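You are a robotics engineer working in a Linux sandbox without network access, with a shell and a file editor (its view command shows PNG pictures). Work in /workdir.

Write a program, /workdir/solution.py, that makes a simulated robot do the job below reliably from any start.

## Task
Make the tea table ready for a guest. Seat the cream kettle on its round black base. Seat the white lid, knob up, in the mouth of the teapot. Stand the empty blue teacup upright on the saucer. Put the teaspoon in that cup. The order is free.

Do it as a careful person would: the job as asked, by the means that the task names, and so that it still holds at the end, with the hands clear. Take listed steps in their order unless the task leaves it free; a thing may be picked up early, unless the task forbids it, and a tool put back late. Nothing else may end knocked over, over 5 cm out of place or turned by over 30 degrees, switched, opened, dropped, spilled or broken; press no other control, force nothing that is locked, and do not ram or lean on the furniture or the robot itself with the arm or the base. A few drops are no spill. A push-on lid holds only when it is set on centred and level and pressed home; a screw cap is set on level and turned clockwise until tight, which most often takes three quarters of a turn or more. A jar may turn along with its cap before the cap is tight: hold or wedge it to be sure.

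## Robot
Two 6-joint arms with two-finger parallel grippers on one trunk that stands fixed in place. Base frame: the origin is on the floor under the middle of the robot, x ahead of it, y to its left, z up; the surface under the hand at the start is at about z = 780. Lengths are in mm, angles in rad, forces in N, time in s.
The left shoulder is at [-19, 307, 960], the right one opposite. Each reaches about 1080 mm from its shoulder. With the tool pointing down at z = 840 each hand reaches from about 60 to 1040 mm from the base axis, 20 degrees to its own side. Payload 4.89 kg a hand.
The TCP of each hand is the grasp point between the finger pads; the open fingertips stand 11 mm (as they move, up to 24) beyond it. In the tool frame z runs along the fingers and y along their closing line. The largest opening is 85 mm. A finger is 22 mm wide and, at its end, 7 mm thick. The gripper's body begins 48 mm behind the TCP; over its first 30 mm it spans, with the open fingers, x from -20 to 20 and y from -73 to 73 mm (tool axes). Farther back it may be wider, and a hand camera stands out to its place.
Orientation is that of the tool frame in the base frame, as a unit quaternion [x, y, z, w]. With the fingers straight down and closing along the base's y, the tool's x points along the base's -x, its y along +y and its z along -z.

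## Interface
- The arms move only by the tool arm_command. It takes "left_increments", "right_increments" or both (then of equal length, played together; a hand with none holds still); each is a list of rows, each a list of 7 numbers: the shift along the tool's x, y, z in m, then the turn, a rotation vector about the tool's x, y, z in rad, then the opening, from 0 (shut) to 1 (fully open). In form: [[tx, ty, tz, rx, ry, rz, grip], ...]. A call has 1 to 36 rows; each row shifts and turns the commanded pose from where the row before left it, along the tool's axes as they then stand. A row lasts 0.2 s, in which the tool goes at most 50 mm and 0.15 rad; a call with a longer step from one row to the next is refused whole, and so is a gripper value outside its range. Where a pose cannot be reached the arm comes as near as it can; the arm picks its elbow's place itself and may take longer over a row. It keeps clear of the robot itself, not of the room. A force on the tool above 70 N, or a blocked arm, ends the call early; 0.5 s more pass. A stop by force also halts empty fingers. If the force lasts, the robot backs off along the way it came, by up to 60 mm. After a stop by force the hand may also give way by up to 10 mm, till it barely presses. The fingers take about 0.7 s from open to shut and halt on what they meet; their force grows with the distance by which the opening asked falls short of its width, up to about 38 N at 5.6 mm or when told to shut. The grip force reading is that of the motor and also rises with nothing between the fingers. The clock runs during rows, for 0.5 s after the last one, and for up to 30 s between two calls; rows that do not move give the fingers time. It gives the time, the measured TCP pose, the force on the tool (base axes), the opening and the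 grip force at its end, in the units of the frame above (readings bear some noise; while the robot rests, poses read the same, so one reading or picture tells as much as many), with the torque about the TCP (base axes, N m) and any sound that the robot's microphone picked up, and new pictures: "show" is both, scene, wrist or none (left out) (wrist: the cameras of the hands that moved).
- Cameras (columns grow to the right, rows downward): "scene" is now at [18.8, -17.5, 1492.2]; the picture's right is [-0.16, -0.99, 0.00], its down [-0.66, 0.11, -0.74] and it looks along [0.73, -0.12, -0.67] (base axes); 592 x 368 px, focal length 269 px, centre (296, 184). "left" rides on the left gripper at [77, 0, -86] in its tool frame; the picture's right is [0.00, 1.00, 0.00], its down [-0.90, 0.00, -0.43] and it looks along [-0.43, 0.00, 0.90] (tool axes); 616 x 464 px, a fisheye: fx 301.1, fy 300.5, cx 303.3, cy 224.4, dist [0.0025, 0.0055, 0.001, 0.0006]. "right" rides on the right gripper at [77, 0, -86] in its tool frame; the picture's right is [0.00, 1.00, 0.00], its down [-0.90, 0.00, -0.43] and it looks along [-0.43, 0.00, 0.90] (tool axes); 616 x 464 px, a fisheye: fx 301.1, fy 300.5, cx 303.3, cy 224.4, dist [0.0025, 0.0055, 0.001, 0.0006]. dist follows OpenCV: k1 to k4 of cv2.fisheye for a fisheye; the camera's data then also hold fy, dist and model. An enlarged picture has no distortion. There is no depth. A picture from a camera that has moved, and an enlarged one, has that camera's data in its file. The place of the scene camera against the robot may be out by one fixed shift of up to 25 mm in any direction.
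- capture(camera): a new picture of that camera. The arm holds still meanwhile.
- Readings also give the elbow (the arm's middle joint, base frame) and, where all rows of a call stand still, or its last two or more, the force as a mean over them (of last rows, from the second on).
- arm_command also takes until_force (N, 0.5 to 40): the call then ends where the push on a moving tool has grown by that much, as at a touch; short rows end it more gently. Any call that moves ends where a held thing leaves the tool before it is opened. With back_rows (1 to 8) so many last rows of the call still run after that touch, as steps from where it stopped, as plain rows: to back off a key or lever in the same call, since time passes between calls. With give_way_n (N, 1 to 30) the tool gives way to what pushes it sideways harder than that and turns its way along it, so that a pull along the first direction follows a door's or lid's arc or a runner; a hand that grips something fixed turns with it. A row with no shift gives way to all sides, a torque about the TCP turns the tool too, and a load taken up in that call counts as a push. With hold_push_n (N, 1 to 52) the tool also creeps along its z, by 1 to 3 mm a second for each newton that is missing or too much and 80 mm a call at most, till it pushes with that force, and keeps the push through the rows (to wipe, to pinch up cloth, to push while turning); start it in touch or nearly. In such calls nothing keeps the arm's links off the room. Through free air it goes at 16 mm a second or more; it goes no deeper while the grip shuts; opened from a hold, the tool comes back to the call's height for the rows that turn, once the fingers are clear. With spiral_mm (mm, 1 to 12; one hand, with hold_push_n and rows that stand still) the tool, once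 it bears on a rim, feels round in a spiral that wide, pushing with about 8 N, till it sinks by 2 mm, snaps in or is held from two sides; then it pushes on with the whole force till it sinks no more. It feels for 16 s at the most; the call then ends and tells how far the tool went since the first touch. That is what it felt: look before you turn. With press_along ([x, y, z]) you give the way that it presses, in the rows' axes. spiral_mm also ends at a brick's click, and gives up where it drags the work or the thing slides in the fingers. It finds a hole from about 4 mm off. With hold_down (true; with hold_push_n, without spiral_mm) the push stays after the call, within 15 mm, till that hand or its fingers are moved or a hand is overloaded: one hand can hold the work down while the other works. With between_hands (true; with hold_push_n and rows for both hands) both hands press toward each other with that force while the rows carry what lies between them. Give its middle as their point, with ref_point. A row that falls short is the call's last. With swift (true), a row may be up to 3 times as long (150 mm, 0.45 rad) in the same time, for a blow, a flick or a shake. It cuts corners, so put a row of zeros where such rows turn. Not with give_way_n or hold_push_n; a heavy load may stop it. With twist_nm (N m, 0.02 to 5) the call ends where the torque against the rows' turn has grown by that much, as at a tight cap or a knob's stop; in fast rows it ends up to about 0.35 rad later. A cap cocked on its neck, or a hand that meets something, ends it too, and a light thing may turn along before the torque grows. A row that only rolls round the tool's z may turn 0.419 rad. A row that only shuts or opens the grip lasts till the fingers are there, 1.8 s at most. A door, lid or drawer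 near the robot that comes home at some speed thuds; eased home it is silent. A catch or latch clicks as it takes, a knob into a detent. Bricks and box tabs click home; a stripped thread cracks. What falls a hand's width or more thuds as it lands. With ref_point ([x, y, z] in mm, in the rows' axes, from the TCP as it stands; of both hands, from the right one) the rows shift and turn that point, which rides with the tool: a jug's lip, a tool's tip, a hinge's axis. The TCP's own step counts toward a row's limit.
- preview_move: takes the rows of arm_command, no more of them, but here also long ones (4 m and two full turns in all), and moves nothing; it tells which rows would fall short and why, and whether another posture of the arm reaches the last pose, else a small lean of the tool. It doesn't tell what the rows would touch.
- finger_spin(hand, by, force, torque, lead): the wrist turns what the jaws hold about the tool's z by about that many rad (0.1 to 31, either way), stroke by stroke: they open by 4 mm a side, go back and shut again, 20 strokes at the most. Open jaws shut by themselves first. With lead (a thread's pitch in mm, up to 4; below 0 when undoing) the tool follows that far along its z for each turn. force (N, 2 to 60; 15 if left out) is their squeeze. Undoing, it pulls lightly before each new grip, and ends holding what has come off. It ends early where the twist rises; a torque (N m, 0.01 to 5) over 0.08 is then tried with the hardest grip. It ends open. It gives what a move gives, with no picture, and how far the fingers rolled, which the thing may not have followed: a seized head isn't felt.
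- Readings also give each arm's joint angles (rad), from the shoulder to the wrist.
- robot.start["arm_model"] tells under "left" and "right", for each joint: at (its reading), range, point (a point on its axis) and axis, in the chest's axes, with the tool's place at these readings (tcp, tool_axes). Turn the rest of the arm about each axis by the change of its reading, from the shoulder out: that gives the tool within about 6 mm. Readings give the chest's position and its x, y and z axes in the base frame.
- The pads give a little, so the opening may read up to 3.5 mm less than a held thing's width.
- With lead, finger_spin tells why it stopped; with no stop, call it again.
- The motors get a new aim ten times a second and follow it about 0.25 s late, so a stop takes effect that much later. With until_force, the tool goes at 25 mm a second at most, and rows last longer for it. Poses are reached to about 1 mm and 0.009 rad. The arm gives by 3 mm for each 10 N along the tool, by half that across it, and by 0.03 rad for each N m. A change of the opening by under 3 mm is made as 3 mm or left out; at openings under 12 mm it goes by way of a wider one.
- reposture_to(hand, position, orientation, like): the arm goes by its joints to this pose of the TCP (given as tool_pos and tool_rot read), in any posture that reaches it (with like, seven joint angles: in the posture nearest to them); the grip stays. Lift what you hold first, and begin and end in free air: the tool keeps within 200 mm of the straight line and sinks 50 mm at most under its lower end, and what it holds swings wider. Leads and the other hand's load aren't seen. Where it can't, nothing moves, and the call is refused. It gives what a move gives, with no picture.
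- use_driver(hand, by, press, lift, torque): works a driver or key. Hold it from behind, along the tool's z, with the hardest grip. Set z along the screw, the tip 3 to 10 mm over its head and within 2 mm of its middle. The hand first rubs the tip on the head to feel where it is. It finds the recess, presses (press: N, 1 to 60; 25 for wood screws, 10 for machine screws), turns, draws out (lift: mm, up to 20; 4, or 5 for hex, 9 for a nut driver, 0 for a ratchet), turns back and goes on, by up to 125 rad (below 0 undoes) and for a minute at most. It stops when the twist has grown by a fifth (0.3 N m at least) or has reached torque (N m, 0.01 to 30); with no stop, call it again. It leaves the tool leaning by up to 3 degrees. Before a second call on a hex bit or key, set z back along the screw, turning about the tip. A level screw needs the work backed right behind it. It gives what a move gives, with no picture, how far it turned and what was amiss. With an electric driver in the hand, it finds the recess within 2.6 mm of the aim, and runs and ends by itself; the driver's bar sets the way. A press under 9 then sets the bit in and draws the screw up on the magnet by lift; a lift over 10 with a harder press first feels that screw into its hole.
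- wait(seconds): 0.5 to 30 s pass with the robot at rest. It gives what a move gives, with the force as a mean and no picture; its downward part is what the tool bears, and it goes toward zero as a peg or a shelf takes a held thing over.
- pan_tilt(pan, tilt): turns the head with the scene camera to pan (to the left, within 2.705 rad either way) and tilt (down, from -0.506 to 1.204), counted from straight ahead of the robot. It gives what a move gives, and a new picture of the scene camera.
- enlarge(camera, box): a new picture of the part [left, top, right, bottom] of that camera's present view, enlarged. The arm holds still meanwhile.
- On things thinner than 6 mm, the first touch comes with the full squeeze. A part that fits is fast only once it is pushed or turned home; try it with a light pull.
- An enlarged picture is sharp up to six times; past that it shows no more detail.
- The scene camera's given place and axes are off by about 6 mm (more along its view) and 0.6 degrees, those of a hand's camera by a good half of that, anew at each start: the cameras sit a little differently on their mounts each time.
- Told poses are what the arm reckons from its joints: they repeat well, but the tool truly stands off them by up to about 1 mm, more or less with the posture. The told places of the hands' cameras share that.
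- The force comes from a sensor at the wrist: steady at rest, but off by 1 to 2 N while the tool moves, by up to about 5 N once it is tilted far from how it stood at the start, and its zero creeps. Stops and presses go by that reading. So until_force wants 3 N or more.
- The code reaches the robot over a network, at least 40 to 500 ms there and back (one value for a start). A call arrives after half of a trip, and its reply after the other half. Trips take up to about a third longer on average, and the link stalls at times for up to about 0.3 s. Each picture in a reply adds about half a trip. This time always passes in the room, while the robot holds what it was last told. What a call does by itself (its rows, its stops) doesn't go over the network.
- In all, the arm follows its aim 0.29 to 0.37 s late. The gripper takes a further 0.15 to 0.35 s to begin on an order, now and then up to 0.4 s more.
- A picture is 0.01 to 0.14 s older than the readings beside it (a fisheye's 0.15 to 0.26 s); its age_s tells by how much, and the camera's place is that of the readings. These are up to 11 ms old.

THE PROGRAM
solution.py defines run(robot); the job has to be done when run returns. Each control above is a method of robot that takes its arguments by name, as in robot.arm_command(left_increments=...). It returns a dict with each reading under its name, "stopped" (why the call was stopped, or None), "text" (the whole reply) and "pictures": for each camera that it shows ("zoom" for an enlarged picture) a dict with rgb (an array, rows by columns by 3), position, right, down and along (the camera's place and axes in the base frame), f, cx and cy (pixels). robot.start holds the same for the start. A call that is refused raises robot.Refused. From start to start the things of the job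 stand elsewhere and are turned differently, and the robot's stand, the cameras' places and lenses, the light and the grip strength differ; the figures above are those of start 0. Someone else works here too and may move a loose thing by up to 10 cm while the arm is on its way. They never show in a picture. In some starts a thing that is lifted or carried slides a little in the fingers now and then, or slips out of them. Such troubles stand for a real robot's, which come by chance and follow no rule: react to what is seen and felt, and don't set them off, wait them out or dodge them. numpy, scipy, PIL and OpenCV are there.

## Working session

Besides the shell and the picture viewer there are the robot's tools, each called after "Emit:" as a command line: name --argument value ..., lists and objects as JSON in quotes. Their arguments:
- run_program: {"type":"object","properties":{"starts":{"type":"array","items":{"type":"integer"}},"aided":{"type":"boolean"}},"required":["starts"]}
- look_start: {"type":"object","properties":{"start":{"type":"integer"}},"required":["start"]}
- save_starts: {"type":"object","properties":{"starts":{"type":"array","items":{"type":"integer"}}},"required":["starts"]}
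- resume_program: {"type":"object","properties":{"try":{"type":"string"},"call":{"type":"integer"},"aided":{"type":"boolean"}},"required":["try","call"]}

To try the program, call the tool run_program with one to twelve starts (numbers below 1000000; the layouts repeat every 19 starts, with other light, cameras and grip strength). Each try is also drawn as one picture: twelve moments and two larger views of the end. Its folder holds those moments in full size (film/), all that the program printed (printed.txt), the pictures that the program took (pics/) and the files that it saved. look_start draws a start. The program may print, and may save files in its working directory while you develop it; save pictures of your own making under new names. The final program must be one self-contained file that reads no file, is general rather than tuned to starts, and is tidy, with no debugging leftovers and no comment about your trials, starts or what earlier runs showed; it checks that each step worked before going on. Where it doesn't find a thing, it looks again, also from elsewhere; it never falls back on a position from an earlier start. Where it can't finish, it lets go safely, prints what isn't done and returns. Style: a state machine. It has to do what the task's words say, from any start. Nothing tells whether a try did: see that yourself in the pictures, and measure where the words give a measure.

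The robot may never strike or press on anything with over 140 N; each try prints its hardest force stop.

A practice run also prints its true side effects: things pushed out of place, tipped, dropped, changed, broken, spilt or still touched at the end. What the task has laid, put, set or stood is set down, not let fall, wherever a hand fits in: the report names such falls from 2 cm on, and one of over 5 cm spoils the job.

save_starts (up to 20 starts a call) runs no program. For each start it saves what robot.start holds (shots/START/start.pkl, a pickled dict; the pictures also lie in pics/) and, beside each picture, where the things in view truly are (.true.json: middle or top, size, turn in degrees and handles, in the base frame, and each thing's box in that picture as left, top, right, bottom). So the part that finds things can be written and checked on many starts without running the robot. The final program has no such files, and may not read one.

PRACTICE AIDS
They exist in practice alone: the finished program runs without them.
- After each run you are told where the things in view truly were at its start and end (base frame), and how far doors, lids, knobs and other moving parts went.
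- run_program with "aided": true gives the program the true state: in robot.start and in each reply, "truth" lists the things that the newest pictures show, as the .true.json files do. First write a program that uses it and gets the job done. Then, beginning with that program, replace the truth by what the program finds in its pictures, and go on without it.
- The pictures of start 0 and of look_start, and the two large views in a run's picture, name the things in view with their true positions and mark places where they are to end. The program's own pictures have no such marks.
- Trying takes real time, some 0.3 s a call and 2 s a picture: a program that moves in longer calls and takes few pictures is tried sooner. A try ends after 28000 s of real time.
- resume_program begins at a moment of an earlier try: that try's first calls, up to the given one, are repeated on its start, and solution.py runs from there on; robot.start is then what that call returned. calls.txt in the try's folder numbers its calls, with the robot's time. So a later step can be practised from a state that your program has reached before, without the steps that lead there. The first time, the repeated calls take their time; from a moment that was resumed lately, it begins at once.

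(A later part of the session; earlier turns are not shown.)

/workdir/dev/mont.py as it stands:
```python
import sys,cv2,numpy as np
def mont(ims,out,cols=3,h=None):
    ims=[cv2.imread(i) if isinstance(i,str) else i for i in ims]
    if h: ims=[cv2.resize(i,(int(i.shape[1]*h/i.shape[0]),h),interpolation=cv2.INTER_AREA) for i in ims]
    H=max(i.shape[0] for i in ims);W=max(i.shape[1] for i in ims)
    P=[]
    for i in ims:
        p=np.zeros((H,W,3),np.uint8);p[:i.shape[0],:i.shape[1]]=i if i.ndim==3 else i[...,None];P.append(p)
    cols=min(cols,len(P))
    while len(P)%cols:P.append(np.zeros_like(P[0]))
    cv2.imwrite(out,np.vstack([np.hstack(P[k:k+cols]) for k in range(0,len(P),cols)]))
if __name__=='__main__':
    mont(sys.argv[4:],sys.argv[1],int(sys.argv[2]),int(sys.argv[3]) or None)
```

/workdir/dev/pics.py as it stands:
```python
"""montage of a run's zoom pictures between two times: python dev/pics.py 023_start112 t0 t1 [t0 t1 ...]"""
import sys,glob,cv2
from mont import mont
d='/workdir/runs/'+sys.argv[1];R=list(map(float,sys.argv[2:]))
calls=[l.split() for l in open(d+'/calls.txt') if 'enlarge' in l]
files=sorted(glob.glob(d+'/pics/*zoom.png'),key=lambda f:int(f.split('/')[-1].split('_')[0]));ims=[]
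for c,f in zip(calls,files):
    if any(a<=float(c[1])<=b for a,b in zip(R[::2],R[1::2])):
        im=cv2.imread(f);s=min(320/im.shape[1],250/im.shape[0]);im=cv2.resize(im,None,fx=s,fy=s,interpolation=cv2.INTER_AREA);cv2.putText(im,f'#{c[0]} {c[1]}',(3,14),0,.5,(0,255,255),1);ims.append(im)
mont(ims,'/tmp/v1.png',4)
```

View /tmp/ends.png

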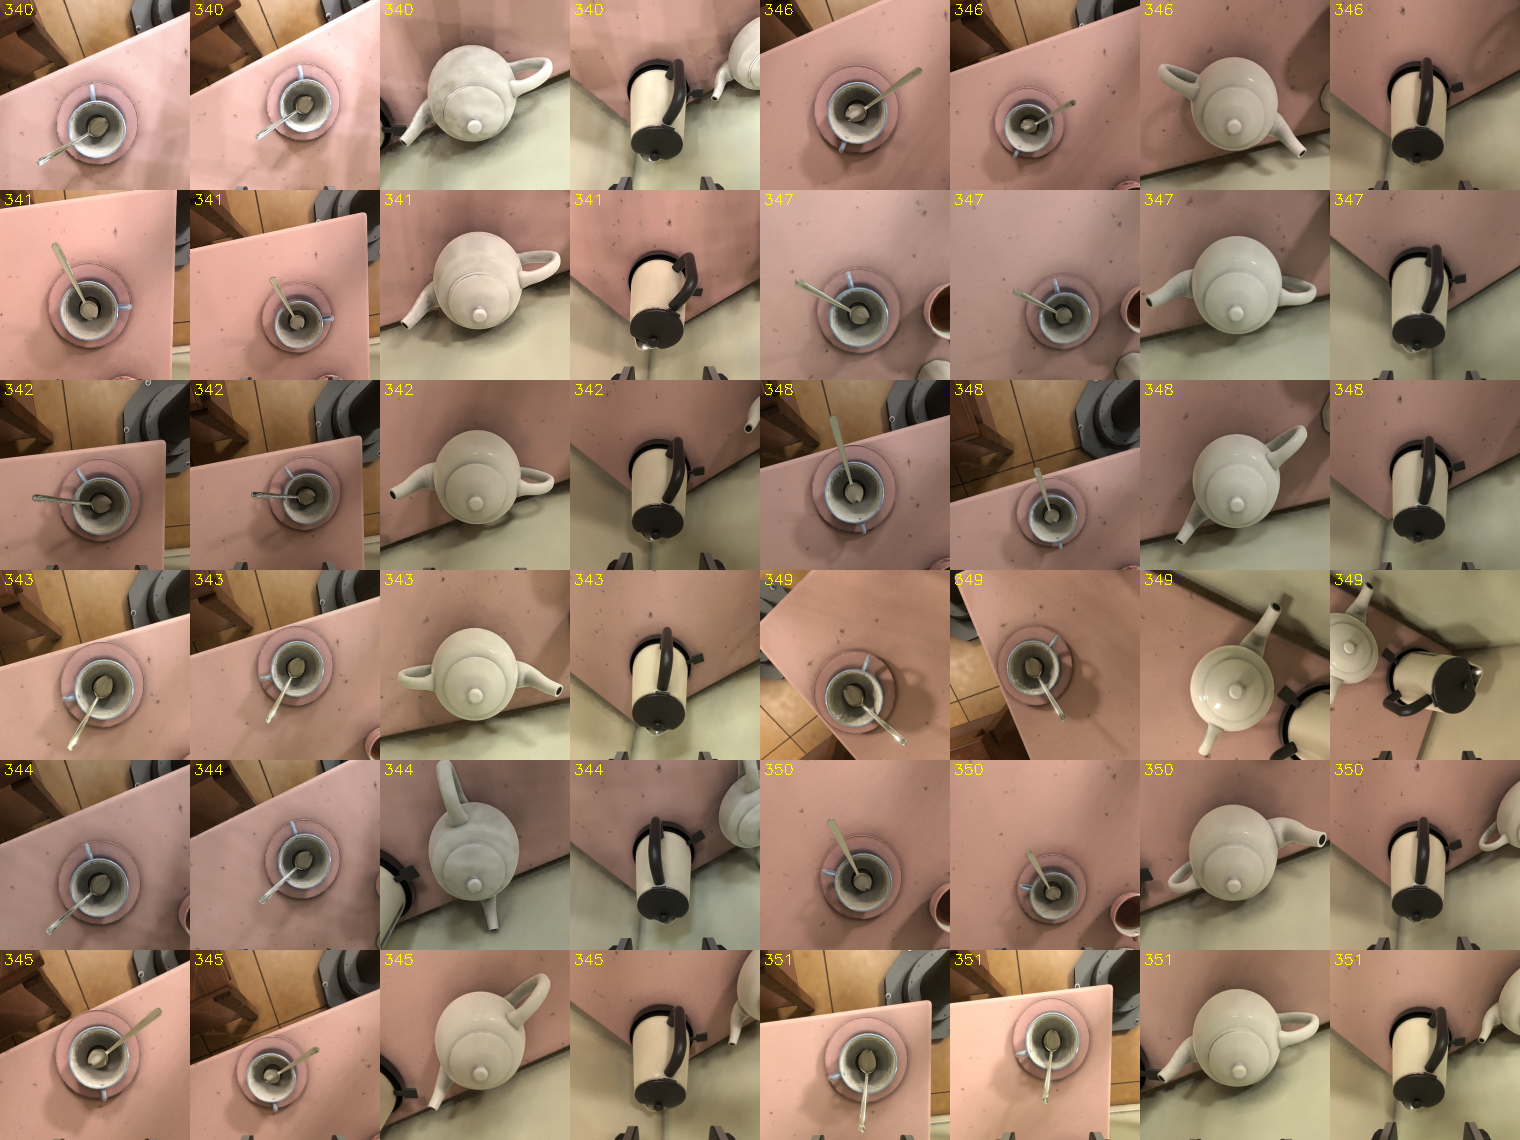

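View /tmp/v1.png

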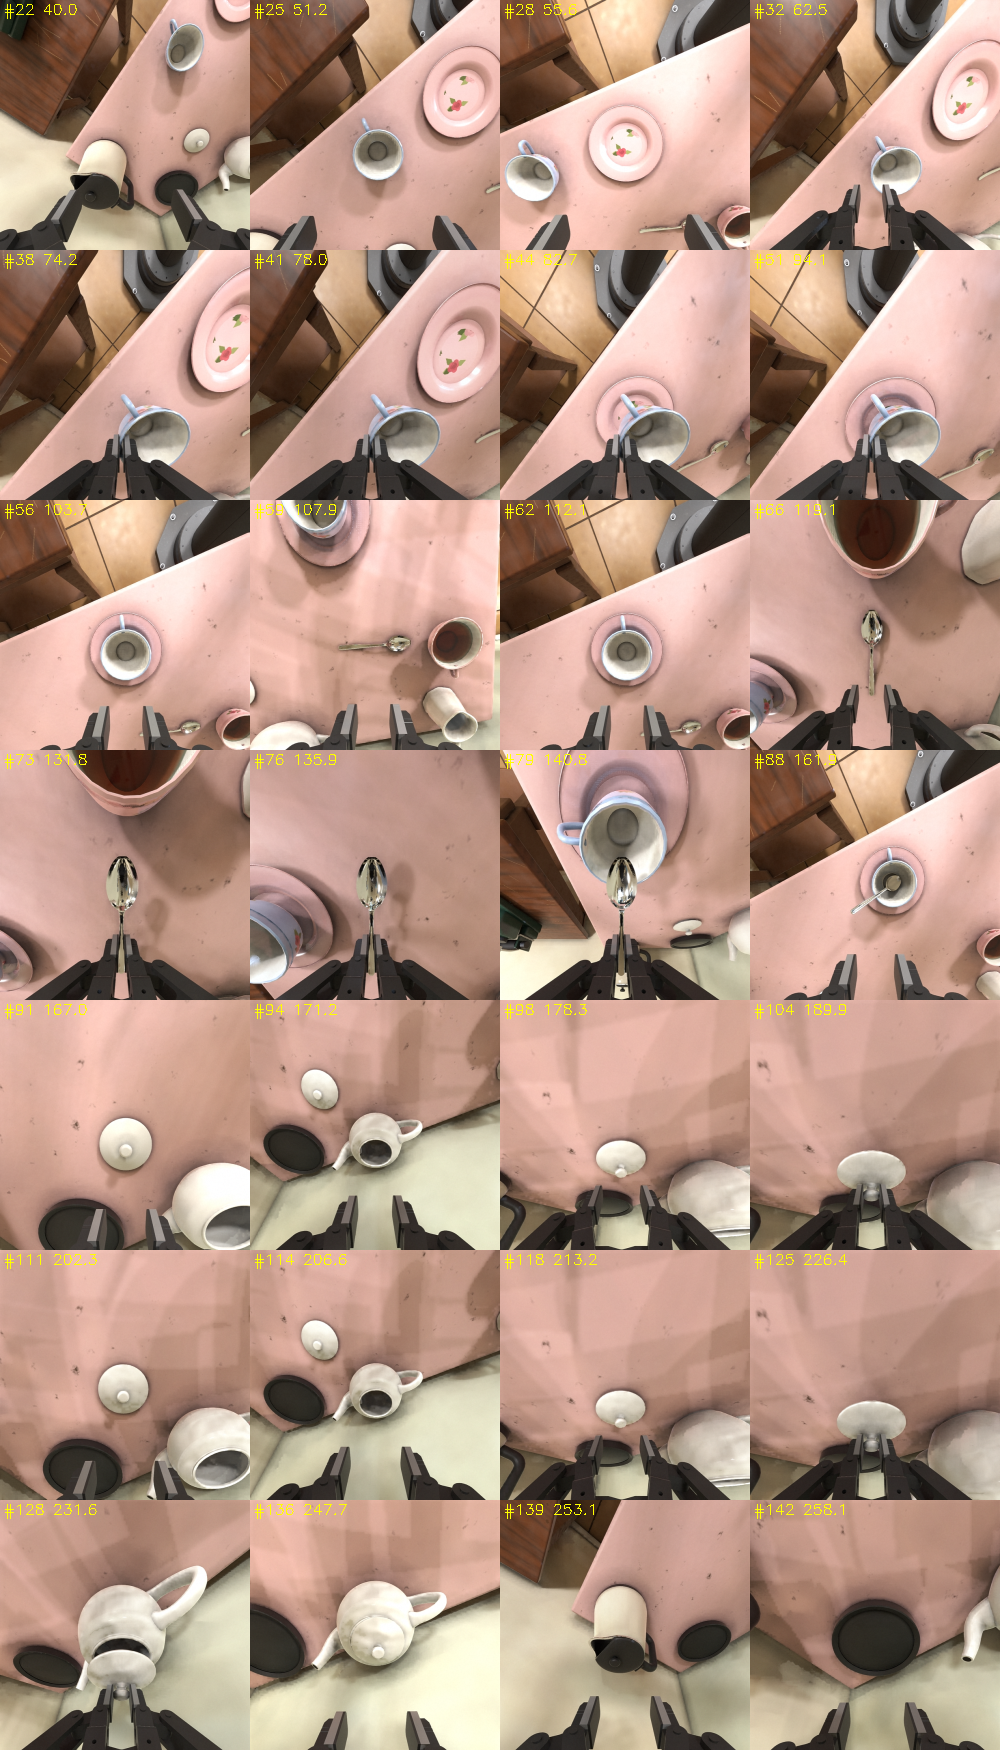

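```bash
cd /workdir && cmp solution.py dev/solution_049.py && cmp solution.py dev/core.py && echo same; python -m pyflakes solution.py 2>&1 | head; grep -n -i -E 'open\(|pickle|truth|debug|trial|todo|imwrite|sys\.path|start [0-9]|earlier' solution.py | head; grep -n 'print(' solution.py; sed -n 1,32p solution.py; cd dev; python pics.py 049_start349 60 330
```

```text
same
python3.13: No module named pyflakes
520:TRIALS = np.r_[np.zeros((1, 6)), np.random.default_rng(0).uniform(-1, 1, (2500, 6))]
575:            trials = step + scale * TRIALS
576:            at = np.clip((trials @ slopes.T + reach) / grain + 0.5, 0, len(offsets) - 1).astype(int)
577:            step = trials[(smooth[rows, at].mean(1) - 0.005 * dot(trials, trials)).argmax()]
922:            near = way[-1] + spread * TRIALS[1:300] ** 3
1377:                print(f"{state.name.lower()}: {trouble}")
1383:                print(f"Not done: {job.words}.")
"""Make the tea table ready: cup on saucer, spoon in cup, lid in teapot, kettle on base.

One arm does the work, the one nearer to the table. Its camera is calibrated on the specks of
the table top; things are found by their known shapes and colours. A state machine then takes
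each job through look, grasp, carry, set down and check. Lengths are in mm, angles in rad.
"""
from dataclasses import dataclass
from enum import Enum
from itertools import product

import cv2
import numpy as np
from scipy.ndimage import gaussian_filter1d, maximum_filter1d
from scipy.optimize import least_squares
from scipy.spatial.transform import Rotation, Slerp

UP = np.array([0.0, 0.0, 1.0])

TABLE_Z = 840.0
TABLE_SIZE = np.array([890.0, 530.0])

FULL_OPENING = 85.0
CAMERA_AT = np.array([77.0, 0.0, -86.0])
CAMERA_ALONG = np.array([-0.4323, 0.0, 0.9018])


class Trouble(Exception):
    """A step did not work out as it should."""


# ---------------------------------------------------------------- geometry
```

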